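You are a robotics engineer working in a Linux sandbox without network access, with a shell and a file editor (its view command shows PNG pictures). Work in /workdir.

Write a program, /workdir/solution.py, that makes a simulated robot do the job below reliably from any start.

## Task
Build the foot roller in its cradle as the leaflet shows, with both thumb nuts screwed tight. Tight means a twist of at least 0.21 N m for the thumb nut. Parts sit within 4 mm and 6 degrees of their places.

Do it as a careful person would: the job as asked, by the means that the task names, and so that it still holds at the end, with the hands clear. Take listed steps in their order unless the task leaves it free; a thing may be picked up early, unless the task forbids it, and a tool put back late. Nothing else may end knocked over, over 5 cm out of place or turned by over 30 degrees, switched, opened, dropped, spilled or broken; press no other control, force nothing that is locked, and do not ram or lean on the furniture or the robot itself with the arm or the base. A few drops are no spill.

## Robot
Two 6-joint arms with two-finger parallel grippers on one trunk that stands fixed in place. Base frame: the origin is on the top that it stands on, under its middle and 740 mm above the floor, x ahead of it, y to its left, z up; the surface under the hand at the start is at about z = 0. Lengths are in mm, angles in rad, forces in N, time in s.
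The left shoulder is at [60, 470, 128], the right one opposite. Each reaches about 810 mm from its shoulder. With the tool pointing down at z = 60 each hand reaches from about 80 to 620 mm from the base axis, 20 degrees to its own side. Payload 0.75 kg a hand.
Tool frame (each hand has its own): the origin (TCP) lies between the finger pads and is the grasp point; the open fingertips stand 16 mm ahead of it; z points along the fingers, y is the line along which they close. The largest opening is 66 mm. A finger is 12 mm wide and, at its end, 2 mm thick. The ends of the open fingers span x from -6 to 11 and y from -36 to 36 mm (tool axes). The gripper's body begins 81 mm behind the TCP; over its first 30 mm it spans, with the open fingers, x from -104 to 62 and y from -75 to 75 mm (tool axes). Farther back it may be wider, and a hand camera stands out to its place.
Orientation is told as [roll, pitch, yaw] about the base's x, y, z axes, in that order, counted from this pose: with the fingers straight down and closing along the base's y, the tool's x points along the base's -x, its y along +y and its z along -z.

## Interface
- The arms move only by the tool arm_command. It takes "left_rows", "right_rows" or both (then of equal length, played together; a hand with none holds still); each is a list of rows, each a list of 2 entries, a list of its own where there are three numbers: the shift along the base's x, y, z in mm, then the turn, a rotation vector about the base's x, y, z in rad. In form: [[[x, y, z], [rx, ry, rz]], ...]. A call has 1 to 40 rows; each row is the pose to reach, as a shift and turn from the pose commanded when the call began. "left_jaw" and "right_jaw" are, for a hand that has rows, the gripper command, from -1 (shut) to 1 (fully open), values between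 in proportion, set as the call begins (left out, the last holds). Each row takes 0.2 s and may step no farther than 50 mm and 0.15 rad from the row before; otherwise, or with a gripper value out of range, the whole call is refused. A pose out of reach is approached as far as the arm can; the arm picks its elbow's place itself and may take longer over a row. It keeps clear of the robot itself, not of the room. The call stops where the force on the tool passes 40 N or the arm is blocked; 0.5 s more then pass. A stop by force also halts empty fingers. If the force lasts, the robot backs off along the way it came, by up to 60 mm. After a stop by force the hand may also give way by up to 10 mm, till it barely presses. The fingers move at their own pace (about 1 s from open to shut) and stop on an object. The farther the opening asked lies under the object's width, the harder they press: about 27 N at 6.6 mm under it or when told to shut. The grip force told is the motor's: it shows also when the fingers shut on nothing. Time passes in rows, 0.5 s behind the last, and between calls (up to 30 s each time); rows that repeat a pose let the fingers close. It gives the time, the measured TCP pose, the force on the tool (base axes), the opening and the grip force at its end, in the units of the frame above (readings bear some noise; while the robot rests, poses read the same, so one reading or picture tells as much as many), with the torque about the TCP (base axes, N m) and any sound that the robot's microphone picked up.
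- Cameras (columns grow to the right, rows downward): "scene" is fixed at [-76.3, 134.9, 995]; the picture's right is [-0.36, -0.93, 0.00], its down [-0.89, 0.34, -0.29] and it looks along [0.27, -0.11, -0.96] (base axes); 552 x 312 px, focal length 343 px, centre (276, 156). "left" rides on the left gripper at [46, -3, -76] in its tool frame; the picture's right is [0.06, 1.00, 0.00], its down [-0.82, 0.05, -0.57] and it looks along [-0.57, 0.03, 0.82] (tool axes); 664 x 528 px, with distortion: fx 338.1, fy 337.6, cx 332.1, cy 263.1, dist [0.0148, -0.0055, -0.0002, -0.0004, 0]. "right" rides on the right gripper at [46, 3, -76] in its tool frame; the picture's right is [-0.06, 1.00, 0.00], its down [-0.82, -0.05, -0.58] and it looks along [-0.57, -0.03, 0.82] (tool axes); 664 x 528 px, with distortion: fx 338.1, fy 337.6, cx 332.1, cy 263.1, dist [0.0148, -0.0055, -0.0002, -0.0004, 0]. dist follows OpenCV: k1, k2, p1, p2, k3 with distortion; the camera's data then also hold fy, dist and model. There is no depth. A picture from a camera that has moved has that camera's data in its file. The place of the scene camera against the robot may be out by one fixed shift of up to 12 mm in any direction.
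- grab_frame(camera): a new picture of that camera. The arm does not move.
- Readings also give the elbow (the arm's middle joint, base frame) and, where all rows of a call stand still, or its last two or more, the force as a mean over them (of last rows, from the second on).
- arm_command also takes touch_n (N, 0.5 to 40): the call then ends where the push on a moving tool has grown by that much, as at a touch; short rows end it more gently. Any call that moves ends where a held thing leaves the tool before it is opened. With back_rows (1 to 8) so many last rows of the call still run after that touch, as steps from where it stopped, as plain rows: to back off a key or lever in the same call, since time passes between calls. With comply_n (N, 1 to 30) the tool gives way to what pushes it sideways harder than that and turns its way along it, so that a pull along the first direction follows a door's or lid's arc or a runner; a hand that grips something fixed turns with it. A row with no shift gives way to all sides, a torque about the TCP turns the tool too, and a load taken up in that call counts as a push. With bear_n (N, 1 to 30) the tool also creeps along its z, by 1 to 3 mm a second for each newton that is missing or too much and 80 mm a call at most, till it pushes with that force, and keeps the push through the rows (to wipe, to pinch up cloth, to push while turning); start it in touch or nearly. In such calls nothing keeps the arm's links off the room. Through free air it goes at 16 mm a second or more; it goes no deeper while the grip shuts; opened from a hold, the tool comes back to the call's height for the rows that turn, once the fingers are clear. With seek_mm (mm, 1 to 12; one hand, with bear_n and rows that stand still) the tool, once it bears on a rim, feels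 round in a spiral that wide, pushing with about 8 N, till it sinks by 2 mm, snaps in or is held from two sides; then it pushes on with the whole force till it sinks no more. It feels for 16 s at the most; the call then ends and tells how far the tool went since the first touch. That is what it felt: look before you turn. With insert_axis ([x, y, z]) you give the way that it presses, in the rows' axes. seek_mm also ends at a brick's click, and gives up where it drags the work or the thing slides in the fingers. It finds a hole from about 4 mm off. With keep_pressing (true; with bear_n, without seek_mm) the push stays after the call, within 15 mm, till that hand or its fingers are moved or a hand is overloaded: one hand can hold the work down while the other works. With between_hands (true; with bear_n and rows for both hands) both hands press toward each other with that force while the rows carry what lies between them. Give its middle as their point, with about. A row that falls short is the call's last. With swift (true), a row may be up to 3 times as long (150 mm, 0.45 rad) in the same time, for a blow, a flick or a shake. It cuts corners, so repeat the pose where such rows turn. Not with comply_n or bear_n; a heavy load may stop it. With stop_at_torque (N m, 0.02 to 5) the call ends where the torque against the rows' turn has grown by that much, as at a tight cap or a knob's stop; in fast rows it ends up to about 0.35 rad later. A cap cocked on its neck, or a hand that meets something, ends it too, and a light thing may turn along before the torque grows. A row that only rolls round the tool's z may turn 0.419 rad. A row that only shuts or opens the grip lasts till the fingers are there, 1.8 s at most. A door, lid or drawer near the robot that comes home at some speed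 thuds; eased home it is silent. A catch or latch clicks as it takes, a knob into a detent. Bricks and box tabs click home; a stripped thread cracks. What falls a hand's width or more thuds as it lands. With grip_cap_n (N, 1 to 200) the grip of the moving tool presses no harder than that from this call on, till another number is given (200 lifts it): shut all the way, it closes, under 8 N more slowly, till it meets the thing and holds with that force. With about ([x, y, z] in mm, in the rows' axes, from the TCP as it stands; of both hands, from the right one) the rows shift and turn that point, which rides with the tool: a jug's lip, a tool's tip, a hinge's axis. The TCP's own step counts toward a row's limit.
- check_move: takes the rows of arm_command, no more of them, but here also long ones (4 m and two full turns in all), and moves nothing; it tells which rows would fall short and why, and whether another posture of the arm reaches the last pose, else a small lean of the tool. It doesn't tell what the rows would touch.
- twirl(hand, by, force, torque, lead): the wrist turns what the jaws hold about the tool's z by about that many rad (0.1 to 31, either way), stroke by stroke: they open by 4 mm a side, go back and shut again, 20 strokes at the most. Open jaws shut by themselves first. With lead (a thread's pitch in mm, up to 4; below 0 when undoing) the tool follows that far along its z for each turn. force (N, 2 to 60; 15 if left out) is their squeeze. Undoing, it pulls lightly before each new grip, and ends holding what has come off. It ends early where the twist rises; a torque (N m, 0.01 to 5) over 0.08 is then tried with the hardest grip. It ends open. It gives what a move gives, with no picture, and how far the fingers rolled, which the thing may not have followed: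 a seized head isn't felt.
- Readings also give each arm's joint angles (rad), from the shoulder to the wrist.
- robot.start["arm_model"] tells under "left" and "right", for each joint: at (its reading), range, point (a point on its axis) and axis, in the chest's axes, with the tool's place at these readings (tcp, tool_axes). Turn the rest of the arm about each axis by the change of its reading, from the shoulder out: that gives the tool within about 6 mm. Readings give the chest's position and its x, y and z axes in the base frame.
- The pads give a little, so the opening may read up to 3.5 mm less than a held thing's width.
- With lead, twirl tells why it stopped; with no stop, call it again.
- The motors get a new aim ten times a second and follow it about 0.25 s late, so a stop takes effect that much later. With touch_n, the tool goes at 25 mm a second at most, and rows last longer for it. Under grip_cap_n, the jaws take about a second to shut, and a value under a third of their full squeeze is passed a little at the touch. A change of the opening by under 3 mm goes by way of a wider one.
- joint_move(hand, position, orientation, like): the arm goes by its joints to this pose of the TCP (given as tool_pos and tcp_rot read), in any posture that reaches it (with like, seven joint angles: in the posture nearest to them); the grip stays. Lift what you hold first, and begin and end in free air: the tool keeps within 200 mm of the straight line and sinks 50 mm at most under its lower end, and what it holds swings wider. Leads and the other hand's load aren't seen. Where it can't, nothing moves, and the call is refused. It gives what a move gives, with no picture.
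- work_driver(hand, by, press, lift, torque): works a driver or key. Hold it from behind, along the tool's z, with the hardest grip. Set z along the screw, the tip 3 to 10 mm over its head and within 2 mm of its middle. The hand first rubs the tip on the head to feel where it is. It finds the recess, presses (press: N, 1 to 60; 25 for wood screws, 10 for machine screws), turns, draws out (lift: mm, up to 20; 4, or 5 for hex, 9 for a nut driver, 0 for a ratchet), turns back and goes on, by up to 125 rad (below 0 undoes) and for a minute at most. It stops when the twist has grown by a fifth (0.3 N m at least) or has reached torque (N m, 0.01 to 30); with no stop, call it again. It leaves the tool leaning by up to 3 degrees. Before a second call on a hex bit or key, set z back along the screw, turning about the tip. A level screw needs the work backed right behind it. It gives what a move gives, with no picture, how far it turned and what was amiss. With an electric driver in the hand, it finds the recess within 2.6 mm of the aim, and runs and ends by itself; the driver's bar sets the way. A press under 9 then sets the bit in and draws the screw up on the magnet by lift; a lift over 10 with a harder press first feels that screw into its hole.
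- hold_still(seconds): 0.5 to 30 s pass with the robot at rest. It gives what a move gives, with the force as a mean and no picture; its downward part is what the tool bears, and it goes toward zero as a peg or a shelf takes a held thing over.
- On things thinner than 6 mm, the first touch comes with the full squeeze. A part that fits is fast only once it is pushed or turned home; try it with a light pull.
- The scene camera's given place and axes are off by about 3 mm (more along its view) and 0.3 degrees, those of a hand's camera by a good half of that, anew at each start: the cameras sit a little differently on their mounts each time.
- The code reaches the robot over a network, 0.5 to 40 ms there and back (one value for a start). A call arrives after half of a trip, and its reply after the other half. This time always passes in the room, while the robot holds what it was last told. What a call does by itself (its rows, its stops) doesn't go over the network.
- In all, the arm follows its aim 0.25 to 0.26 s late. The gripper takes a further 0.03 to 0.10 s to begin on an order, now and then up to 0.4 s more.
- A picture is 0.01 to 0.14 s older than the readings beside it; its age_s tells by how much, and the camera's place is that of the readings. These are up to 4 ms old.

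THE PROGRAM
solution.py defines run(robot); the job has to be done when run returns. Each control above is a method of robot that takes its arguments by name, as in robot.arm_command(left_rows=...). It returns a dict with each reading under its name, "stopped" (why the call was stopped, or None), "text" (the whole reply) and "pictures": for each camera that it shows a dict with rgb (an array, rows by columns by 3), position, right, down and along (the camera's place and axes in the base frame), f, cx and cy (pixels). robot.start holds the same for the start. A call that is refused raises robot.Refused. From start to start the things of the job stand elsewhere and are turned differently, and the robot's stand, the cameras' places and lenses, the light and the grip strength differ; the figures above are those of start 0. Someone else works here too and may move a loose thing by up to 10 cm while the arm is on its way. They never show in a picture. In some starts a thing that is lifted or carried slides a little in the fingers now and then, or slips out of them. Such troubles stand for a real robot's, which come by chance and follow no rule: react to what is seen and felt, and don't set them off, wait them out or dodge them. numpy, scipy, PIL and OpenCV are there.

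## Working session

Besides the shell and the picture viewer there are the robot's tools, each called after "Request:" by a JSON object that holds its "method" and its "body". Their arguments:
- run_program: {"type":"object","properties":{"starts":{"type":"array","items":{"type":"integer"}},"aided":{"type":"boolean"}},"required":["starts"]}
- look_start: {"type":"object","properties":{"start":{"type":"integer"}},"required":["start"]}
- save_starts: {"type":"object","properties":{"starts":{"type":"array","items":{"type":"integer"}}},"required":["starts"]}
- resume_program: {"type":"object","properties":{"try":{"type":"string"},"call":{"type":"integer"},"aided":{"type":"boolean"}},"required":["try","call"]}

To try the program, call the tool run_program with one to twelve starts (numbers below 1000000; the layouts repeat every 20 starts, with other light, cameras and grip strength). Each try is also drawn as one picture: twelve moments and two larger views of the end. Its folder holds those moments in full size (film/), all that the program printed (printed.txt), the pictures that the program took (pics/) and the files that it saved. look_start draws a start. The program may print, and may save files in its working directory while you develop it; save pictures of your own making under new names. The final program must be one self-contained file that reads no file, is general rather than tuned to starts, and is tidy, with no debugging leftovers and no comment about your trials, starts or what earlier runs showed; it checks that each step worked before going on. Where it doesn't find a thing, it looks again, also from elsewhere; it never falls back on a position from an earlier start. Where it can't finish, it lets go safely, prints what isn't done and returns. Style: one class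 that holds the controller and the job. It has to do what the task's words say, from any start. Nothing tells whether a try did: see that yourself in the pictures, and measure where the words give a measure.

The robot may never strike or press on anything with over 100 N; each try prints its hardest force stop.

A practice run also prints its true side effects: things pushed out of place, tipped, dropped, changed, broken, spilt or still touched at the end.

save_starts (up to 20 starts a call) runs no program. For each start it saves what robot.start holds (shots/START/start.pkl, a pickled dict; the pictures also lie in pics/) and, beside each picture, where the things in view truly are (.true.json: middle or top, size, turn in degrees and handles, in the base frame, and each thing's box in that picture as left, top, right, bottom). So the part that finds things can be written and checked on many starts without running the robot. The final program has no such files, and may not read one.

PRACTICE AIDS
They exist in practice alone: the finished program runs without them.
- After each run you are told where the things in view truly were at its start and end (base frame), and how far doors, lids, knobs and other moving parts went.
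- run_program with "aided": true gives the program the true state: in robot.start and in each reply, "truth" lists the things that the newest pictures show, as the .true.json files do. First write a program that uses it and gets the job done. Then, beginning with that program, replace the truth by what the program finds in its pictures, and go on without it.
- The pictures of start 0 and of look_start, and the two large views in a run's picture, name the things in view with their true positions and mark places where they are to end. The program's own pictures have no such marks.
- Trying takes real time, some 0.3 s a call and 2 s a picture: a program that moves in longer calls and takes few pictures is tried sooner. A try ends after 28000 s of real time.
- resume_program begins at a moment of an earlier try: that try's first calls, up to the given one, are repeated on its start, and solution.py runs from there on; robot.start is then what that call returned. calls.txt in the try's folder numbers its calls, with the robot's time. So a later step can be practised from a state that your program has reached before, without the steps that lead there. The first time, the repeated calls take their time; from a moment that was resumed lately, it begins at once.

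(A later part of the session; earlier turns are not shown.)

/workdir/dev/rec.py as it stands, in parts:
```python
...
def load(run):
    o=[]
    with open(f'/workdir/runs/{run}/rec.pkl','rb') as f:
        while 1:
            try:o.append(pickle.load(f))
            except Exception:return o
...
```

View /workdir/pics/h1.png

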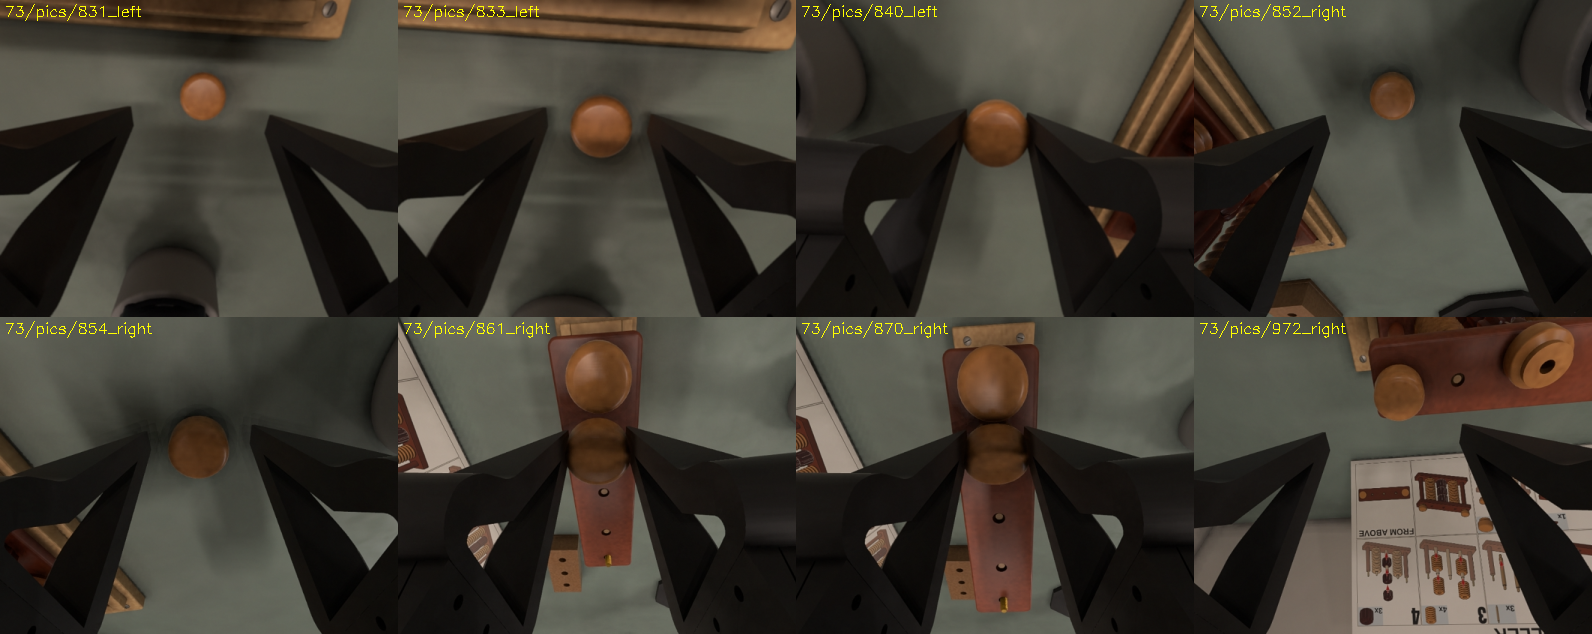

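View /workdir/pics/h.png

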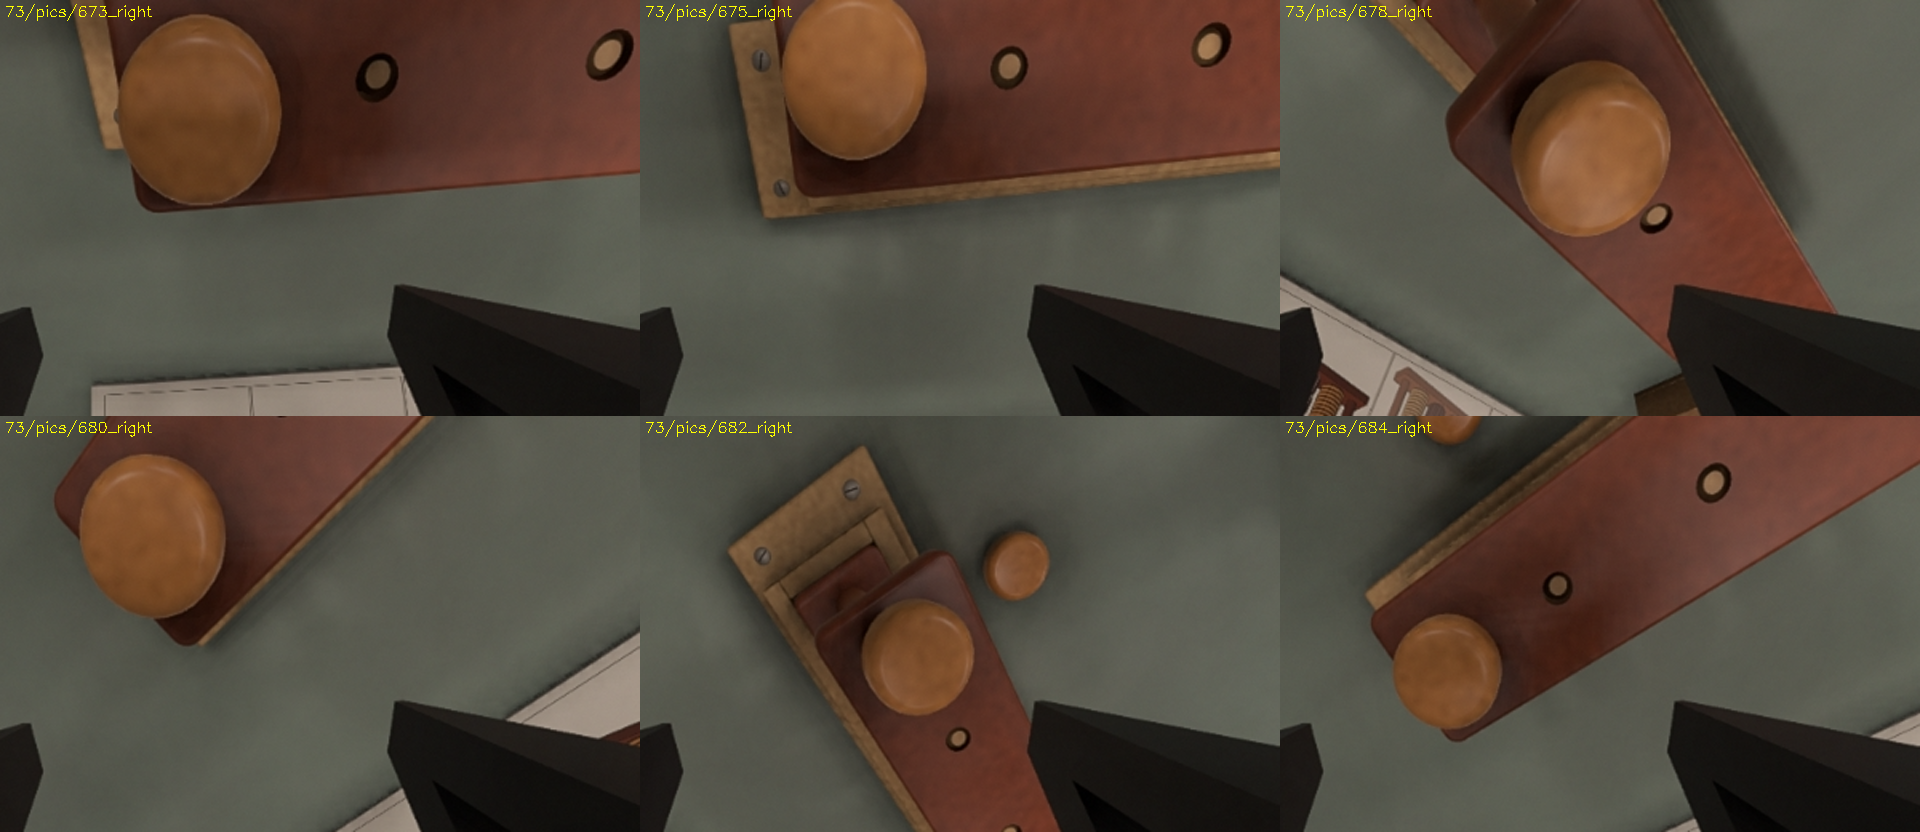

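```bash
cd /workdir; awk 'NR>=330 && NR<=626{printf "%s:%.1f%s ", $1,$2-p,($4=="grab_frame"?"G":($4=="joint_move"?"J":""))} {p=$2}' runs/021_start73/calls.txt; echo; cd dev; ls; cat rec.py devlog.py sol_dev.py | cut -c1-220; cat sunk.py
```

```text
330:2.1 331:2.5 332:0.0G 333:1.5 334:0.9 335:0.7 336:0.8 337:0.7 338:0.7 339:0.7 340:0.7 341:0.7 342:0.7 343:0.7 344:1.5 345:0.0G 346:0.9 347:0.7 348:0.7 349:0.7 350:0.7 351:1.5 352:0.0G 353:0.8 354:0.7 355:0.7 356:1.8 357:0.0G 358:0.8 359:0.7 360:0.7 361:0.7 362:0.7 363:0.7 364:0.8 365:0.7 366:1.6 367:0.0G 368:0.8 369:0.7 370:0.7 371:0.7 372:0.7 373:0.7 374:0.7 375:0.8 376:0.7 377:0.7 378:0.7 379:0.7 380:1.1 381:1.9 382:1.5 383:0.7 384:0.7 385:0.7 386:0.7 387:0.7 388:0.7 389:1.5 390:0.8 391:0.7 392:0.7 393:0.7 394:0.7 395:0.7 396:0.7 397:0.7 398:0.8 399:0.7 400:0.7 401:0.7 402:0.7 403:0.7 404:0.7 405:0.7 406:0.8 407:0.7 408:0.7 409:0.7 410:0.7 411:0.7 412:0.7 413:0.7 414:1.3 415:0.8 416:0.9 417:1.9 418:0.7 419:0.7 420:2.3 421:6.3 422:1.3 423:0.7 424:0.7 425:0.7 426:0.8 427:0.8 428:0.7 429:1.5 430:0.7 431:0.7 432:0.7 433:0.7 434:0.7 435:0.7 436:0.8 437:0.7 438:0.7 439:0.7 440:0.7 441:0.7 442:0.7 443:0.8 444:0.7 445:0.8 446:0.7 447:0.7 448:0.7 449:0.7 450:0.7 451:0.7 452:0.8 453:1.0 454:1.3 455:1.0 456:1.9 457:0.7 458:2.1 459:6.7 460:1.5 461:0.7 462:0.7 463:0.7 464:0.7 465:0.9 466:1.6 467:0.7 468:0.7 469:0.7 470:0.7 471:0.7 472:0.7 473:0.7 474:0.7 475:0.8 476:0.8 477:0.7 478:0.7 479:0.7 480:0.7 481:0.7 482:0.8 483:0.8 484:0.8 485:0.7 486:0.7 487:0.7 488:0.7 489:0.7 490:0.7 491:1.8 492:0.9 493:2.0 494:0.7 495:0.7 496:2.1 497:5.2 498:1.4 499:0.7 500:0.7 501:0.7 502:0.7 503:0.7 504:0.7 505:1.5 506:0.8 507:0.7 508:0.7 509:0.7 510:0.7 511:0.7 512:0.7 513:0.7 514:0.7 515:0.8 516:0.7 517:0.7 518:0.7 519:0.7 520:0.7 521:0.7 522:0.8 523:0.7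 524:0.7 525:0.7 526:0.7 527:0.7 528:0.7 529:0.7 530:1.3 531:1.2 532:1.9 533:0.7 534:0.7 535:2.1 536:6.4 537:1.3 538:0.7 539:0.7 540:0.7 541:0.8 542:0.7 543:0.7 544:0.7 545:0.7 546:0.7 547:0.8 548:1.5 549:0.8 550:0.8 551:0.7 552:0.7 553:0.7 554:0.7 555:0.7 556:0.7 557:0.7 558:0.8 559:0.7 560:0.8 561:0.7 562:0.7 563:0.7 564:0.8 565:0.7 566:0.9 567:0.7 568:0.7 569:0.8 570:0.7 571:0.9 572:0.7 573:1.5 574:0.7 575:1.2 576:1.9 577:0.7 578:2.1 579:4.9 580:1.5 581:0.8 582:0.7 583:0.7 584:0.7 585:0.7 586:0.7 587:0.7 588:0.7 589:1.6 590:0.7 591:0.8 592:0.7 593:0.7 594:0.7 595:0.7 596:0.9 597:0.7 598:0.7 599:0.7 600:0.7 601:0.7 602:0.7 603:0.7 604:0.7 605:0.9 606:0.7 607:0.7 608:0.7 609:0.7 610:0.7 611:0.7 612:0.9 613:0.8 614:1.5 615:0.7 616:0.9 617:1.9 618:0.7 619:0.7 620:2.1 621:2.3 622:1.3 623:1.1 624:0.7J 625:6.0 626:0.0G 
__pycache__
beadcol.pkl
build.sh
cache_11.pkl
cache_15.pkl
cache_17.pkl
cache_18.pkl
cache_2.pkl
cache_3.pkl
cache_4.pkl
cache_9.pkl
cal.pkl
core.py
core016.py
core017.py
core018.py
core019.py
core020.py
core021.py
devlog.py
drop.py
e1.py
e2.py
e3.py
ed.py
final.py
final018.py
final020.py
final021.py
held_016_start4.pkl
held_017_start40.pkl
held_017_start41.pkl
held_017_start42.pkl
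held_017_start43.pkl
held_017_start44.pkl
held_017_start46.pkl
held_017_start47.pkl
held_017_start48.pkl
held_017_start49.pkl
held_017_start50.pkl
held_017_start51.pkl
j.py
j2.py
k0.py
lib0.py
m.py
mk.sh
mont.py
rec.py
res.py
shares.py
sol_dev.py
src
src_013
src_016
src_017b
src_018
src_020
sunk.py
t1.py
t10.py
t11.py
t12.py
t13.py
t14.py
t15.py
t16.py
t17.py
t18.py
t19.py
t2.py
t20.py
t21.py
t3.py
t30.py
t30lib.py
t31.py
t32.py
t33.py
t4.py
t40.py
t41.py
t42.py
t43.py
t44.py
t45.py
t46.py
t47.py
t5.py
t6.py
t7.py
t8.py
t9.py
tc.py
tj.py
tr.py
tw.py
v0.py
"""dev: record / replay proxy"""
import pickle,time,cv2,numpy as np
def pack(r):
    r=dict(r)
    r['pictures']={k:dict(p,rgb=cv2.imencode('.png',np.asarray(p['rgb']))[1]) for k,p in r.get('pictures',{}).items()}
    return r
def unpack(r):
    r=dict(r)
    r['pictures']={k:dict(p,rgb=cv2.imdecode(p['rgb'],1)) for k,p in r.get('pictures',{}).items()}
    return r
class Rec:
    def __init__(s,robot):
        s.r=robot;s.start=robot.start;s.Refused=robot.Refused;s.f=open('rec.pkl','wb');s.n=0;s.truth=robot.start.get('truth')
        pickle.dump(('start',{},pack(robot.start)),s.f)
    def __getattr__(s,name):
        def call(**k):
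            s.n+=1
            r=getattr(s.r,name)(**k);pickle.dump((name,k,pack(r)),s.f);s.f.flush();s.truth=r.get('truth');return r
        return call
def load(run):
    o=[]
    with open(f'/workdir/runs/{run}/rec.pkl','rb') as f:
        while 1:
            try:o.append(pickle.load(f))
            except Exception:return o
class Replay:
    class Refused(Exception):pass
    def __init__(s,run):
        s.log=load(run);s.start=unpack(s.log[0][2]);s.n=0;s.truth=s.start.get('truth')
    def __getattr__(s,name):
        def call(**k):
            s.n+=1
            if s.n>=len(s.log):raise EOFError
            n,kk,r=s.log[s.n]
            assert n==name,(s.n,n,name)
            s.truth=r.get('truth');return unpack(r)
        return call
import numpy as np, cv2, pickle, os, time
np.set_printoptions(suppress=True,precision=2,linewidth=200,legacy='1.25')
S={'b':None,'f':None,'k':0,'show':True}
NAMES={'axle':'axle','roller':'ribbed roller','bead':'fluted bead','nut':'thumb nut','cheek':'upper cheek','frame':'roller frame','holder':'axle holder'}
def attach(b,path='log.txt'):
    S['b']=b;S['f']=open(path,'w') if path else None
def LOG(*a):
    b=S['b']
    if b is None:return
    t='[%d %.0f] '%(getattr(b.robot,'n',0),b.reading['time'])+' '.join(('%.2f'%x if isinstance(x,float) else str(x)) for x in a)
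    if S['f']:S['f'].write(t+'\n');S['f'].flush()
    else:print(t)
def TRUTH(kind,near):
    b=S['b'];T=getattr(b.robot,'truth',None) if b else None
    if not T:return None
    c=[t for t in T if t['name']==NAMES[kind]]
    if not c:return None
    t=min(c,key=lambda t:np.linalg.norm(np.array(t['centre'][:2]+t['foot_top_z'][:1])-np.asarray(near)[:3]))
    return (t['centre'],t['yaw'],t['tilt'],t['foot_top_z'])
def SHOW(name,view,*items):
    """items: (outline, pose, rods)"""
    if S['b'] is None or not S['show']:return
    import core
    im=np.ascontiguousarray((view.light**(1/2.2)*255).astype(np.uint8)[...,::-1])
    im=cv2.resize(im,None,fx=2,fy=2,interpolation=cv2.INTER_CUBIC)
    cols=[(0,255,0),(255,255,0),(255,0,255),(0,255,255)]
    for k,(outline,T,rods) in enumerate(items):
        eye=view.camera[:3,3]
        e=outline(core.apply(np.linalg.inv(T),eye));e[:,0]=core.apply(T,e[:,0]);e=core.unhidden(eye,e,rods)
        for p in core.project(view,view.camera,e[:,0]):
            cv2.circle(im,tuple(int(round(v)) for v in p*2+.5),1,cols[k%4],-1)
    cv2.imwrite('v%04d_%s.jpg'%(S['b'].robot.n,name),im[::-1,::-1],[1,88])
def CHECKPOINT(tag):
    b=S['b']
    if b is None:return
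    d={k:v for k,v in b.__dict__.items() if k not in('robot','reading') and not callable(v)}
    pickle.dump(d,open('state_%d.pkl'%b.robot.n,'wb'));LOG('CHECKPOINT',tag)
import sys,os,traceback; sys.path.insert(0,'/workdir/dev')
from core import *
from rec import *
import devlog
def run(robot):
    b=FootRollerBuilder(Rec(robot));devlog.attach(b)
    try:b.build()
    except Exception as e:
        devlog.LOG('CRASH',traceback.format_exc());print('CRASH',repr(e))
import re,glob,sys,collections
c=collections.defaultdict(list)
for f in sorted(glob.glob(f'/workdir/runs/{sys.argv[1]}_*/log.txt')):
    n=0
    for l in open(f):
        if ' sunk ' in l:n+=1
        m=re.search(r'CHECKPOINT (\w+)',l)
        if m and m[1] not in('stock','on'):c[m[1]].append(n);n=0
for k,v in c.items():print(k,sorted(collections.Counter(v).items()))
```

```bash
cd /workdir/dev; sed -n 125,238p src/a_base.py; grep -n "^def " src/b_vision.py src/c_room.py
```

```text
def rot(vector):
    return cv2.Rodrigues(np.asarray(vector, float))[0]


def pose(position=(0, 0, 0), axes=np.eye(3)):
    T = np.eye(4)
    T[:3, :3], T[:3, 3] = axes, position
    return T


def flat_pose(x, y, yaw=0.0, z=0.0):
    return pose((x, y, z), rot((0, 0, yaw)))


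def apply(T, points):
    return np.asarray(points, float) @ T[:3, :3].T + T[:3, 3]


def shifted(T, shift):
    return pose(T[:3, 3] + shift, T[:3, :3])


def nudged(T, step, pivot=None):
    """T shifted by step[:3] and turned by step[3:] about the pivot (its own origin if None)."""
    pivot = T[:3, 3] if pivot is None else pivot
    turn = rot(step[3:])
    return pose(pivot + step[:3] + turn @ (T[:3, 3] - pivot), turn @ T[:3, :3])


def gap(A, B):
    """The step that nudges A onto B."""
    return np.r_[B[:3, 3] - A[:3, 3], Rotation.from_matrix(B[:3, :3] @ A[:3, :3].T).as_rotvec()]


def paced(corners, step):
    """Poses along the lines between corner poses, at most step apart and closer at both ends."""
    ways = [gap(a, b) for a, b in zip(corners, corners[1:])]
    ends = np.cumsum([0] + [max(norm(way[:3]) / step, norm(way[3:]) / 0.135, 1e-6) for way in ways])
    count = int(ends[-1] + 1.6)
    speeds = np.minimum(1, 0.4 + 0.4 * np.minimum(np.arange(count), np.arange(count)[::-1]))
    speeds = np.insert(speeds, count // 2, 1.0) if speeds.sum() < ends[-1] else speeds
    stops = np.interp(np.cumsum(speeds) * ends[-1] / speeds.sum(), ends, np.arange(len(ends)))
    legs = np.minimum(stops.astype(int), len(ways) - 1)
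    return [nudged(corners[leg], (stop - leg) * ways[leg]) for leg, stop in zip(legs, stops)]


def wrap(angle, period=2 * np.pi):
    return (angle + period / 2) % period - period / 2


def heading(v):
    return np.arctan2(v[1], v[0])


def tilt(T):
    return np.arccos(np.clip(T[2, 2], -1, 1))


def lies(T):
    """Whether a part with this pose lies on its side."""
    return abs(T[2, 2]) < 0.5


def tool_axes(yaw, lean=0.0):
    """Fingers down, the camera looking along yaw, the fingertips swung that way by lean."""
    return rot((0, 0, yaw)) @ rot((0, -lean, 0)) @ FINGERS_DOWN


# ---- Arm kinematics (joints: waist, shoulder, elbow, forearm roll, wrist bend, hand roll)

def link_poses(shoulder, q):
    T, links = pose(shoulder), []
    for turn, length in (((0, 0, q[0]), 0), ((0, q[1] + ELBOW_KINK, 0), 0),
                         ((0, q[2] - ELBOW_KINK, 0), UPPER_ARM), ((0, 0, q[3]), FOREARM),
                         ((0, q[4], 0), 0), ((0, 0, q[5]), HAND_LENGTH)):
        T = T @ pose((0, 0, length), rot(turn))
        links.append(T)
    return links


def forward(shoulder, q):
    return link_poses(shoulder, q)[-1]


def jacobian(shoulder, q, point):
    """How a point that rides with the tool moves with each joint."""
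    return np.array([np.cross(T[:3, axis], point - T[:3, 3])
                     for T, axis in zip(link_poses(shoulder, q), (2, 1, 1, 2, 1, 2))]).T


def stretch(shoulder, T):
    return norm(T[:3, 3] - HAND_LENGTH * T[:3, 2] - shoulder)


def inverse(shoulder, T):
    """Joint angles for a tool pose, with the elbow up and the wrist bent down."""
    wrist = T[:3, 3] - HAND_LENGTH * T[:3, 2] - shoulder
    cosine = (wrist @ wrist - UPPER_ARM ** 2 - FOREARM ** 2) / (2 * UPPER_ARM * FOREARM)
    bend = np.arccos(np.clip(cosine, -1, 1))
    upper = (np.arctan2(norm(wrist[:2]), wrist[2])
             - np.arctan2(FOREARM * np.sin(bend), UPPER_ARM + FOREARM * np.cos(bend)))
    R = (rot((0, 0, heading(wrist))) @ rot((0, upper + bend, 0))).T @ T[:3, :3]
    return np.array([heading(wrist), upper - ELBOW_KINK, bend + ELBOW_KINK, heading(R[:, 2]),
                     tilt(R), np.arctan2(R[2, 1], -R[2, 0])])


def sag(q):
    """How far the arm's own weight pulls the joints past their aim."""
    fore = np.sin(q[1] + q[2])
    return np.array([0, 0.016 * np.sin(q[1] + ELBOW_KINK) + 0.010 * fore, 0.008 * fore, 0, 0, 0])


src/b_vision.py:3:def next_try(misses, catch):
src/b_vision.py:17:def project(view, camera, points):
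src/b_vision.py:29:def sample(image, pixels):
src/b_vision.py:37:def blank(mask, view, camera, points, margin=0):
src/b_vision.py:52:def finger_hulls(opening):
src/b_vision.py:63:def make_view(picture, tool=None, opening=None):
src/b_vision.py:83:def unlikeness(colours, colour):
src/b_vision.py:87:def likeness(view, name, width=0.17):
src/b_vision.py:98:def top_down(view, image, height):
src/b_vision.py:103:def best_matches(maps, pattern, size, yaws=(0.0,), count=1, apart=25.0):
src/b_vision.py:123:def in_box(x, y, half, grow=0.0):
src/b_vision.py:127:def slab_pattern(half):
src/b_vision.py:131:def patch_pattern(half):
src/b_vision.py:138:def frame_pattern(x, y):
src/b_vision.py:143:def disc_pattern(kind):
src/b_vision.py:152:def leaflet_pattern(x, y):
src/b_vision.py:160:def edge_points(places, tangents, outward, name):
src/b_vision.py:164:def line_edge(a, b, outward, name, step=5.0):
src/b_vision.py:171:def spokes(count):
src/b_vision.py:176:def hole_edge(centre, radius, name, count=14):
src/b_vision.py:181:def behind(eye, places, rod):
src/b_vision.py:193:def unhidden(eye, edges, rods):
src/b_vision.py:199:def turned_outline(eye, kind):
src/b_vision.py:226:def slab_outline(eye, half, top, name, foot=0.0, step=6.0):
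src/b_vision.py:239:def moved_outline(outline, eye, shift):
src/b_vision.py:245:def cheek_outline(eye):
src/b_vision.py:252:def part_outline(kind):
src/b_vision.py:256:def stocked_axle_outline(eye):
src/b_vision.py:261:def held_axle_outline(eye):
src/b_vision.py:269:def holder_outline(eye):
src/b_vision.py:273:def leaflet_outline(_):
src/b_vision.py:281:def part_rods(kind, T, margin=1.0):
src/b_vision.py:291:def frame_outline(eye, built=()):
src/b_vision.py:309:def find_edges(view, pixels, normals, colours, reach):
src/b_vision.py:330:def match_edges(view, outline, body, reach, rods):
src/b_vision.py:347:def fit_outline(views, outline, guess, spread, reaches, rods=(), pivot=None, axes=np.eye(3),
src/c_room.py:8:def balls_along(a, b, radius):
src/c_room.py:14:def balls_over(corner, side_a, side_b, step):
src/c_room.py:21:def slab_balls(half, top):
src/c_room.py:25:def placed_balls(T, balls):
src/c_room.py:29:def part_balls(kind):
src/c_room.py:38:def frame_balls():
src/c_room.py:46:def leaflet_balls():
src/c_room.py:53:def mast_balls():
src/c_room.py:58:def wall_balls():
src/c_room.py:64:def hand_boxes(opening):
src/c_room.py:77:def part_boxes(kind):
src/c_room.py:82:def clearance(boxes, T, balls):
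src/c_room.py:92:def lowest(boxes, T):
src/c_room.py:97:def middle(part):
src/c_room.py:101:def resting(kind, pitch):
src/c_room.py:107:def rests(kind):
src/c_room.py:120:def slab_corners(T, half, top):
src/c_room.py:125:def part_corners(part):
src/c_room.py:129:def grip_on(kind, yaw, lean):
src/c_room.py:136:def grip_poses(kind, at, lean):
src/c_room.py:149:def ways_to_grip(part, spot):
src/c_room.py:169:def by_ends(grip):
src/c_room.py:173:def grip_width(kind, grip):
src/c_room.py:177:def jaw_gap(kind, grip):
src/c_room.py:181:def centred(in_tool, kind):
```

```bash
cd /workdir; for n in 370 384 391 396 406 861 870 673 972; do python -c "
import json;d=json.load(open('runs/021_start73/pics/${n}_right.json'));print($n,d['position'],d['along'])"; done; awk 'NR>=800{printf "%s:%.1f%s ", $1,$2-p,($4=="grab_frame"?"G":($4=="joint_move"?"J":""))} {p=$2}' runs/021_start73/calls.txt; echo; cd dev; python m.py 1.0 3 ../runs/021_start73/pics/{686_right,689_left,691_left,693_left,698_left,700_left}.png; sed -n 195,379p src/b_vision.py
```

```text
370 [284.6, -77.8, 270.2] [-0.0067, 0.58, -0.8146]
384 [285.7, -75.0, 263.0] [-0.0206, 0.3008, -0.9535]
391 [284.2, -77.0, 263.1] [-0.0159, 0.3209, -0.947]
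396 [284.2, -76.9, 263.2] [-0.0178, 0.3233, -0.9461]
406 [284.2, -77.7, 262.3] [-0.017, 0.3301, -0.9438]
861 [286.2, -74.9, 260.7] [-0.0178, 0.5628, -0.8264]
870 [283.6, -102.7, 253.4] [-0.0187, 0.568, -0.8228]
673 [220.8, -55.4, 269.8] [0.7461, -0.0286, -0.6652]
972 [222.1, -58.1, 270.8] [0.7455, -0.0341, -0.6656]
800:0.0G 801:0.7 802:0.7 803:0.8 804:1.5 805:2.3 806:2.5 807:0.0G 808:1.5 809:1.1 810:0.7 811:0.7 812:0.7 813:0.8 814:0.7 815:1.3 816:0.0G 817:0.8 818:0.7 819:0.7 820:0.7 821:0.8 822:0.7 823:0.7 824:0.7 825:1.1 826:2.0 827:1.6 828:0.7 829:0.7 830:0.7 831:0.7 832:0.7 833:0.7 834:0.7 835:1.5 836:0.8 837:0.7 838:0.7 839:0.7 840:0.7 841:0.7 842:0.7 843:0.8 844:0.7 845:0.7 846:0.7 847:0.7 848:0.7 849:0.7 850:0.7 851:0.8 852:0.7 853:0.7 854:0.7 855:0.7 856:0.7 857:0.7 858:0.7 859:0.7 860:1.6 861:0.9 862:1.9 863:0.7 864:0.7 865:0.7 866:0.7 867:0.7 868:0.8 869:0.7 870:2.1 871:8.3 872:1.3 873:0.7 874:1.1 875:3.1 876:0.8 877:0.7 878:2.1 879:8.3 880:1.3 881:1.1 882:2.9 883:2.3 884:8.4 885:1.5 886:0.7 887:1.1 888:0.8 889:2.9 890:2.1 891:3.9 892:1.3 893:0.7 894:0.7 895:0.7 896:0.8 897:1.5 898:0.8 899:0.7 900:0.7 901:0.7 902:0.7 903:0.7 904:0.8 905:0.7 906:0.7 907:0.7 908:0.7 909:0.7 910:0.7 911:0.8 912:1.3 913:1.1 914:0.7J 915:3.7 916:0.0G 917:3.1 
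        edges = edges[~behind(eye, edges[:, 0], rod)]
    return edges


def turned_outline(eye, kind):
    """The silhouette of a turned part that stands on the origin."""
    pieces, edges = PROFILE[kind], []
    rods = [(UP * (p[0][1] + 0.3), UP * (p[-1][1] - 0.3), max(p)[0] + 0.3) for p in pieces]
    for index, piece in enumerate(pieces):
        corners = np.array([(0, piece[0][1])] + piece + [(0, piece[-1][1])])
        normals = unit(np.diff(corners, axis=0))[:, ::-1] * (1, -1)
        out, own = spokes(int(12 + 2 * max(piece)[0])), []
        for (r, z), below, above in zip(piece, normals, normals[1:]):
            sight = np.c_[out @ eye - r, np.full(len(out), eye[2] - z)]
            rim = out[(sight @ below) * (sight @ above) < 0]
            between = below + above
            own.append(edge_points(r * rim + z * UP, np.cross(UP, rim),
                                   between[0] * rim + between[1] * UP, kind))
        for (r, low), (r_above, high) in zip(piece, piece[1:]):
            if r == r_above and norm(eye[:2]) > r + 8:
                for side in (1, -1):
                    angle = heading(eye) + side * np.arccos(r / norm(eye[:2]))
                    flank = np.array([np.cos(angle), np.sin(angle), 0])
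                    own.append(line_edge(r * flank + low * UP, r * flank + high * UP, flank, kind,
                                         step=1.5 + (high - low) / 35))
        edges.append(unhidden(eye, np.concatenate(own), rods[:index] + rods[index + 1:]))
    edges += [hole_edge(z * UP, r, kind, int(4.8 * r)) for z, r in BORES.get(kind, ())
              if (eye[2] - z) * (1 if z else -1) > 0.25 * norm(eye[:2])]
    return np.concatenate(edges)


def slab_outline(eye, half, top, name, foot=0.0, step=6.0):
    """The silhouette of a box on the origin: its far top edges and its near foot edges."""
    edges = []
    for across in (0, 1):
        out, along = np.eye(3)[across], np.eye(3)[1 - across] * (half[1 - across] - 4)
        for side in (1, -1):
            height = foot if side * eye[across] > half[across] else top
            if height is not None:
                middle = side * half[across] * out + height * UP
                edges.append(line_edge(middle - along, middle + along, side * out, name, step))
    return np.concatenate(edges)


def moved_outline(outline, eye, shift):
    edges = outline(eye - shift)
    edges[:, 0] += shift
    return edges


def cheek_outline(eye):
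    holes = [hole_edge((k * PITCH, 0, CHEEK_THICK), HOLE_RADIUS, "cheek", 20) for k in (-1, 0, 1)]
    holes += [hole_edge((k * POST_AT, 0, CHEEK_THICK), STUD_HOLE_RADIUS, "cheek") for k in (-1, 1)]
    half = np.array(CHEEK_HALF) - 0.3
    return np.concatenate(holes + [slab_outline(eye, half, CHEEK_THICK - 0.6, "cheek", 0.6, 4.0)])


def part_outline(kind):
    return cheek_outline if kind == "cheek" else lambda eye: turned_outline(eye, kind)


def stocked_axle_outline(eye):
    edges = turned_outline(eye, "axle")
    return edges[edges[:, 0, 2] > HOLDER_TOP - HOLDER_FLOOR]


def held_axle_outline(eye):
    """Of its shaded top, the shoulder's rim shows best how far the axle has slid."""
    edges, shoulder = turned_outline(eye, "axle"), AXLE_LENGTH - TENON
    rim = hole_edge((shoulder - 0.3) * UP, 5.8, "axle", 70)
    return np.concatenate([edges[abs(edges[:, 0, 2] - shoulder - 4) > 5],
                           rim[rim[:, 2, :2] @ unit(eye[:2]) < -0.8]])


def holder_outline(eye):
    return slab_outline(eye, HOLDER_HALF, HOLDER_TOP, "holder", HOLDER_TOP)


def leaflet_outline(_):
    side = np.array([0, LEAFLET_WIDTH / 2, 0])
    slope = np.array([LEAFLET_LEAN, 0, LEAFLET_HEIGHT]) / 2
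    return np.concatenate([line_edge(-side, side, -unit(slope), "paper", 12)]
                          + [line_edge(end, end + slope, unit(end), "paper")
                             for end in (-side, side)])


def part_rods(kind, T, margin=1.0):
    """Rods that stand for a part as something that hides others."""
    if kind == "cheek":
        x, z = CHEEK_HALF[0] + margin, CHEEK_THICK / 2
        return [(apply(T, (-x, y, z)), apply(T, (x, y, z)), z + 1 + margin)
                for y in (-18, -9, 0, 9, 18)]
    return [(apply(T, piece[0][1] * UP), apply(T, piece[-1][1] * UP), max(piece)[0] + margin)
            for piece in PROFILE[kind]]


def frame_outline(eye, built=()):
    """The frame in its cradle, with the parts (kind, place) that are built onto it."""
    edges = [slab_outline(eye, CRADLE_HALF, CRADLE_TOP, "cradle", None),
             slab_outline(eye, np.array(CHEEK_HALF) - 0.1, DECK - 0.7, "cheek", None)]
    edges += [hole_edge((k * PITCH, 0, DECK), HOLE_RADIUS, "cheek") for k in (-1, 0, 1)]
    parts = [(kind, np.array([k * POST_AT, 0, 0])) for kind in ("post", "stud") for k in (-1, 1)]
    parts += built
    rods = [part_rods(kind, pose(place)) for kind, place in parts]
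    edges = [unhidden(eye, np.concatenate(edges), sum(rods, []))]
    for index, (kind, place) in enumerate(parts):
        own = moved_outline(part_outline(kind), eye, place)
        own = own[own[:, 0, 2] > max(DECK, place[2] + FOOT.get(kind, 0)) + 1]
        edges.append(unhidden(eye, own, sum(rods[:index] + rods[index + 1:], [])))
    return np.concatenate(edges)


# ---- Fitting outlines to pictures

def find_edges(view, pixels, normals, colours, reach):
    """How far along each normal its colour ends, to a fraction of a pixel, and whether it does."""
    steps = np.arange(-reach - 3, reach + 3.01, 0.5)
    sideways = np.array([-1.0, 0, 1])[:, None] * (normals[:, ::-1] * (1, -1))[:, None, None]
    strip = pixels[:, None, None] + steps[:, None, None] * normals[:, None, None] + sideways
    seen = sample(view.colour, strip).mean(2)
    off = np.minimum(unlikeness(seen, colours[:, None]), 0.5)
    change = np.minimum(unlikeness(seen[:, 10:-2], seen[:, 2:-10]), 0.6)
    free = sample(view.free, strip[:, :, 1]) > 0.99
    score = (0.6 * (off[:, 10:-2] - off[:, 2:-10]) + 0.4 * change) * free[:, 12:] * free[:, :-12]
    steps = steps[6:-6]
    each, best = np.arange(len(pixels)), np.argmax(score * (1 - 0.3 * (steps / reach) ** 2), 1)
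    light = sample(view.light, strip[each[:, None], best[:, None] + np.arange(13)]).mean(2)
    across = unit(light[:, 10:].mean(1) - light[:, :3].mean(1))
    place = (np.arange(12) - 5.5) / 2
    slope = np.diff(np.einsum("ntc,nc->nt", light, across), axis=1) * np.exp(-place ** 2 / 18)
    slope = np.maximum(slope - 0.4 * slope.max(1, keepdims=True), 0) + 1e-12
    found = (score[each, best] > 0.035) & (abs(steps[best]) < reach)
    return steps[best] + slope @ place / slope.sum(1), found


def match_edges(view, outline, body, reach, rods):
    """The body's edge points that should show, with their normals and the edges found for them."""
    eye = view.camera[:3, 3]
    edges = outline(apply(inv(body), eye))
    edges[:, :3] = edges[:, :3] @ body[:3, :3].T
    edges[:, 0] += body[:3, 3]
    edges = unhidden(eye, edges, rods)
    edges = edges[sample(view.free, project(view, view.camera, edges[:, 0])) > 0.99]
    places = edges[:, 0]
    pixels, ahead, outside = (project(view, view.camera, places + 0.1 * way)
                              for way in (0, edges[:, 1], edges[:, 2]))
    normals = unit(ahead - pixels)[:, ::-1] * (1, -1)
    normals *= np.sign(((outside - pixels) * normals).sum(1))[:, None]
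    offsets, found = find_edges(view, pixels, normals, edges[:, 3], reach)
    return places, normals, pixels + offsets[:, None] * normals, found


def fit_outline(views, outline, guess, spread, reaches, rods=(), pivot=None, axes=np.eye(3),
                slack=1.2):
    """Fits a body's pose, guessed within the spread (along the axes, and about them at the pivot).

    Gives the pose, how many edge points lie within slack pixels of an edge, their share of those
    that should show, and the information matrix that the pictures gave.
    """
    pivot = guess[:3, 3] if pivot is None else pivot
    basis = np.kron(np.eye(2), axes)
    prior = basis @ np.diag(1 / np.square(spread, dtype=float)) @ basis.T
    step = np.zeros(6)
    for reach in reaches:
        body = nudged(guess, step, pivot)
        matches = [match_edges(view, outline, body, reach, rods) for view in views]
        found = np.concatenate([match[3] for match in matches])
        for scale in np.maximum(reach * np.array([0.5, 0.3, 0.2, 0.15]), 0.4 * slack):
            change, errors, rows = nudged(guess, step, pivot) @ inv(body), [], []
            for view, (places, normals, targets, _) in zip(views, matches):
                places = apply(change, places)
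                probes = places[:, None] + 0.05 * np.vstack([np.zeros(3), np.eye(3)])
                along = np.einsum("nkc,nc->nk", project(view, view.camera, probes), normals)
                slope = (along[:, 1:] - along[:, :1]) / 0.05
                errors.append(along[:, 0] - (targets * normals).sum(1))
                rows.append(np.c_[slope, np.cross(places - pivot - step[:3], slope)])
            errors, rows = np.concatenate(errors), np.concatenate(rows)
            weighted = rows.T * found / (1 + (errors / scale) ** 2) ** 1.5
            information = weighted @ rows
            step -= np.linalg.solve(information + prior, weighted @ errors + prior @ step)
    count = int((found & (abs(errors) < slack)).sum())
    return SimpleNamespace(pose=nudged(guess, step, pivot), count=count,
                           share=count / max(len(errors), 1), information=information)
```

View /workdir/pics/h.png

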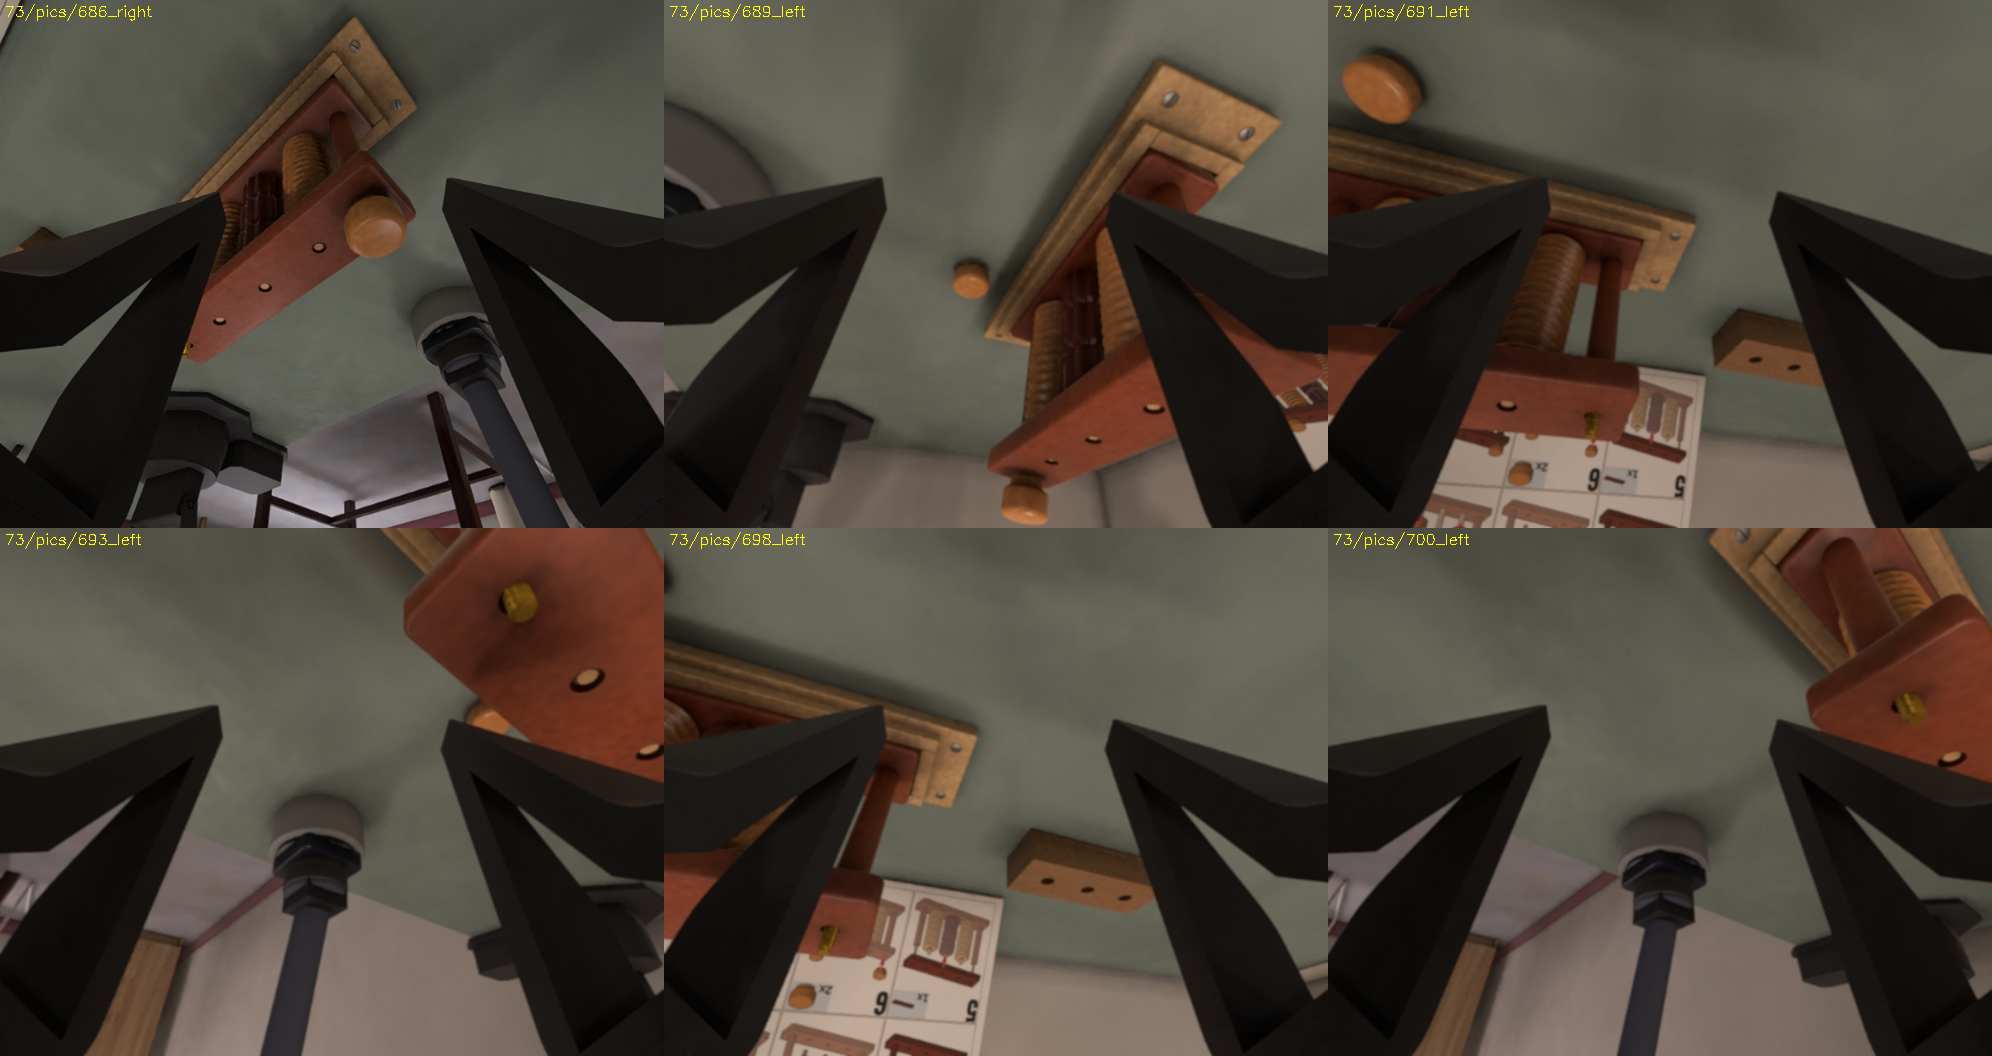

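```bash
cd /workdir/dev; cat t45.py; cat t44.py | head -40; sed -n 1,96p src/b_vision.py; ls ../runs/*/log.txt | awk -F/ '{print substr($3,1,3)}' | uniq -c
```

```text
from t42 import *
import collections
class B(FootRollerBuilder):
    def __init__(s):s.held={};s.loose=[];s.last_seen={}
    def check_hold(s,h):pass
b=B();L=[];core.LOG=lambda *a:L.append(a)
D=list(data('held',sys.argv[1:]))
for up in (0,3,6,10,14,18):
  E=[]
  for d,v in D:
    b.held['h']=h=SimpleNamespace(kind=d['kind'],in_tool=inv(v.tool)@shifted(v.tool@d['prior'],up*UP));ok=b.measure_held('h',v)
    T=v.tool@h.in_tool;e=(apply(T,HEIGHT[d['kind']]/2*UP)-d['true']);sh=L[-1][2]
    E.append(np.r_[e,sh*100,np.degrees(tilt(T))-d['truth'][2]])
    if abs(e[2])>3:print('  ',d['run'][-2:],d['n'],L[-1][1],E[-1])
  E=np.array(E);print(up,len(E),np.median(E,0),E.std(0),np.sort(E[:,3])[:4])
from t42 import *
tiles=[]
for d,v in data('held',['axle']):
    if (d['run'][-2:],d['n']) not in (('41',104),('43',95),('44',103)) and len(tiles)>0:continue
    pads=apply(v.tool,GRIP['axle'][0])
    im=np.ascontiguousarray((v.light**(1/2.2)*255).astype(np.uint8)[...,::-1]);im=cv2.resize(im,None,fx=3,fy=3,interpolation=cv2.INTER_CUBIC)
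    for slide,col in ((0,(0,255,0)),(20,(255,0,255))):
        g=nudged(v.tool@d['prior'],np.r_[-slide*UP,0,0,0],pads)
        f=fit_outline([v],part_outline('axle'),g,(1.2,.7,1.5,.005,.03,.005),(12,8,6,5),pivot=pads,axes=v.tool[:3,:3],slack=1.8)
        e=turned_outline(apply(inv(f.pose),v.camera[:3,3]),'axle');print(d['run'],slide,f.count,f.share,len(e))
        for p in project(v,v.camera,apply(f.pose,e[:,0])):cv2.circle(im,tuple(int(round(x)) for x in p*3+1),2,col,-1)
    im[cv2.resize(v.free,None,fx=3,fy=3)<.5]//=2
    tiles.append(im[3*110:3*370,3*260:3*420])
cv2.imwrite('/workdir/pics/h.png',np.hstack(tiles))
# ---- Feeling for a hole

def next_try(misses, catch):
    """Where to aim, from where the hole was seen, after landing beside it at these places."""
    span = np.arange(-6, 6.01, 0.25)
    x, y = np.meshgrid(span, span)
    chance = (1 + x * x + y * y) ** -2.5
    for miss in misses:
        chance *= 1 - 0.85 * np.exp(-(np.hypot(x - miss[0], y - miss[1]) / catch) ** 4)
    chance = cv2.GaussianBlur(chance, (0, 0), 2.5)
    at = np.unravel_index(chance.argmax(), chance.shape)
    return np.array([x[at], y[at], 0])


# ---- Pictures

def project(view, camera, points):
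    local = (np.asarray(points, float) - camera[:3, 3]) @ camera[:3, :3]
    depth = np.maximum(local[..., 2], 1.0)
    x, y = local[..., 0] / depth, local[..., 1] / depth
    k1, k2, p1, p2, k3 = view.dist
    r2 = np.minimum(x * x + y * y, 2.0)
    gain = 1 + r2 * (k1 + r2 * (k2 + r2 * k3))
    bent = np.stack([x * gain + 2 * p1 * x * y + p2 * (r2 + 2 * x * x),
                     y * gain + 2 * p2 * x * y + p1 * (r2 + 2 * y * y)], -1)
    return np.clip(bent * view.focal + view.centre, -30000, 30000)


def sample(image, pixels):
    """The image at sub-pixel places of any array shape; zero outside it."""
    flat = np.asarray(pixels, np.float32).reshape(-1, 2)
    grid = np.vstack([flat, np.zeros((256 - len(flat) % 256, 2), np.float32)]).reshape(-1, 256, 2)
    values = cv2.remap(image, grid, None, cv2.INTER_LINEAR).reshape((-1,) + image.shape[2:])
    return values[:len(flat)].reshape(np.shape(pixels)[:-1] + image.shape[2:])


def blank(mask, view, camera, points, margin=0):
    """Clears the picture of the points' convex hull from a mask."""
    depth = (points - camera[:3, 3]) @ camera[:3, 2] - 8
    front, back = depth > 0, depth <= 0
    if not front.any():
        return
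    share = depth[front, None] / (depth[front, None] - depth[back])
    cuts = points[front, None] + share[..., None] * (points[back] - points[front, None])
    points = np.concatenate([points[front], cuts.reshape(-1, 3)])
    hull = cv2.convexHull(project(view, camera, points).round().astype(np.int32))
    cv2.fillConvexPoly(mask, hull, 0)
    if margin:
        cv2.polylines(mask, [hull], True, 0, 2 * margin)


def finger_hulls(opening):
    """Convex pieces of both fingers, in the tool frame."""
    blade = ([(x, y, 15.5) for x in (-3, 7.5) for y in (0, 2)]
             + [(x, y, -30) for x in (-16.5, 21.5) for y in (1.5, 17)]
             + [(x, y, -50) for x in (-23, 28) for y in (2, 20)])
    root = [(x, y, z) for x, z in ((-23, -50), (28, -50), (31, -58), (28, -66), (-23, -66))
            for y in (2, 21)]
    return [(np.array(piece) + (0, opening / 2, 0)) * (1, side, 1)
            for piece in (blade, root) for side in (1, -1)]


def make_view(picture, tool=None, opening=None):
    """A picture with its camera, the mask of what the fingers leave free, and its colours."""
    rgb = np.asarray(picture["rgb"], np.float32)
    axes = np.array([picture["right"], picture["down"], picture["along"]]).T
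    view = SimpleNamespace(
        focal=np.array([picture["f"], picture.get("fy", picture["f"])]),
        centre=np.array([picture["cx"], picture["cy"]]), dist=picture.get("dist", np.zeros(5)),
        camera=pose(picture["position"], Rotation.from_matrix(axes).as_matrix()),
        light=(rgb / 255) ** 2.2, free=np.ones(rgb.shape[:2], np.float32))
    if tool is not None:
        for hull in finger_hulls(opening):
            blank(view.free, view, view.camera, apply(tool, hull), margin=7)
    log = np.log(cv2.GaussianBlur(rgb, (0, 0), 0.8) + 4)
    colour = np.dstack([log[..., 0] - log[..., 1], log[..., 1] - log[..., 2], log[..., 1]])
    lit = colour[(view.free > 0) & (rgb[..., 1] >= min(40, np.median(rgb[..., 1])))][::7]
    warmth = lit[:, 0] - 0.35 * lit[:, 1]
    view.colour = colour - np.median(lit[warmth <= np.percentile(warmth, 15)], 0)
    return view


def unlikeness(colours, colour):
    return norm((colours - np.asarray(colour, np.float32)) * COLOUR_WEIGHT, axis=-1)


def likeness(view, name, width=0.17):
    """From 1 where the picture has that colour to -1 where it has not."""
    return np.clip(3 * (1 - unlikeness(view.colour, COLOUR[name]) / width), -1, 1)


# ---- Finding things in top-down maps

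MAP_STEP = 3.0
MAP_X, MAP_Y = np.meshgrid(np.arange(-200, 800, MAP_STEP), np.arange(-680, 680, MAP_STEP))

      4 007
     12 008
      4 009
     12 010
      8 011
      1 012
     12 013
      8 014
     12 015
      6 016
     12 017
      1 019
     12 020
```

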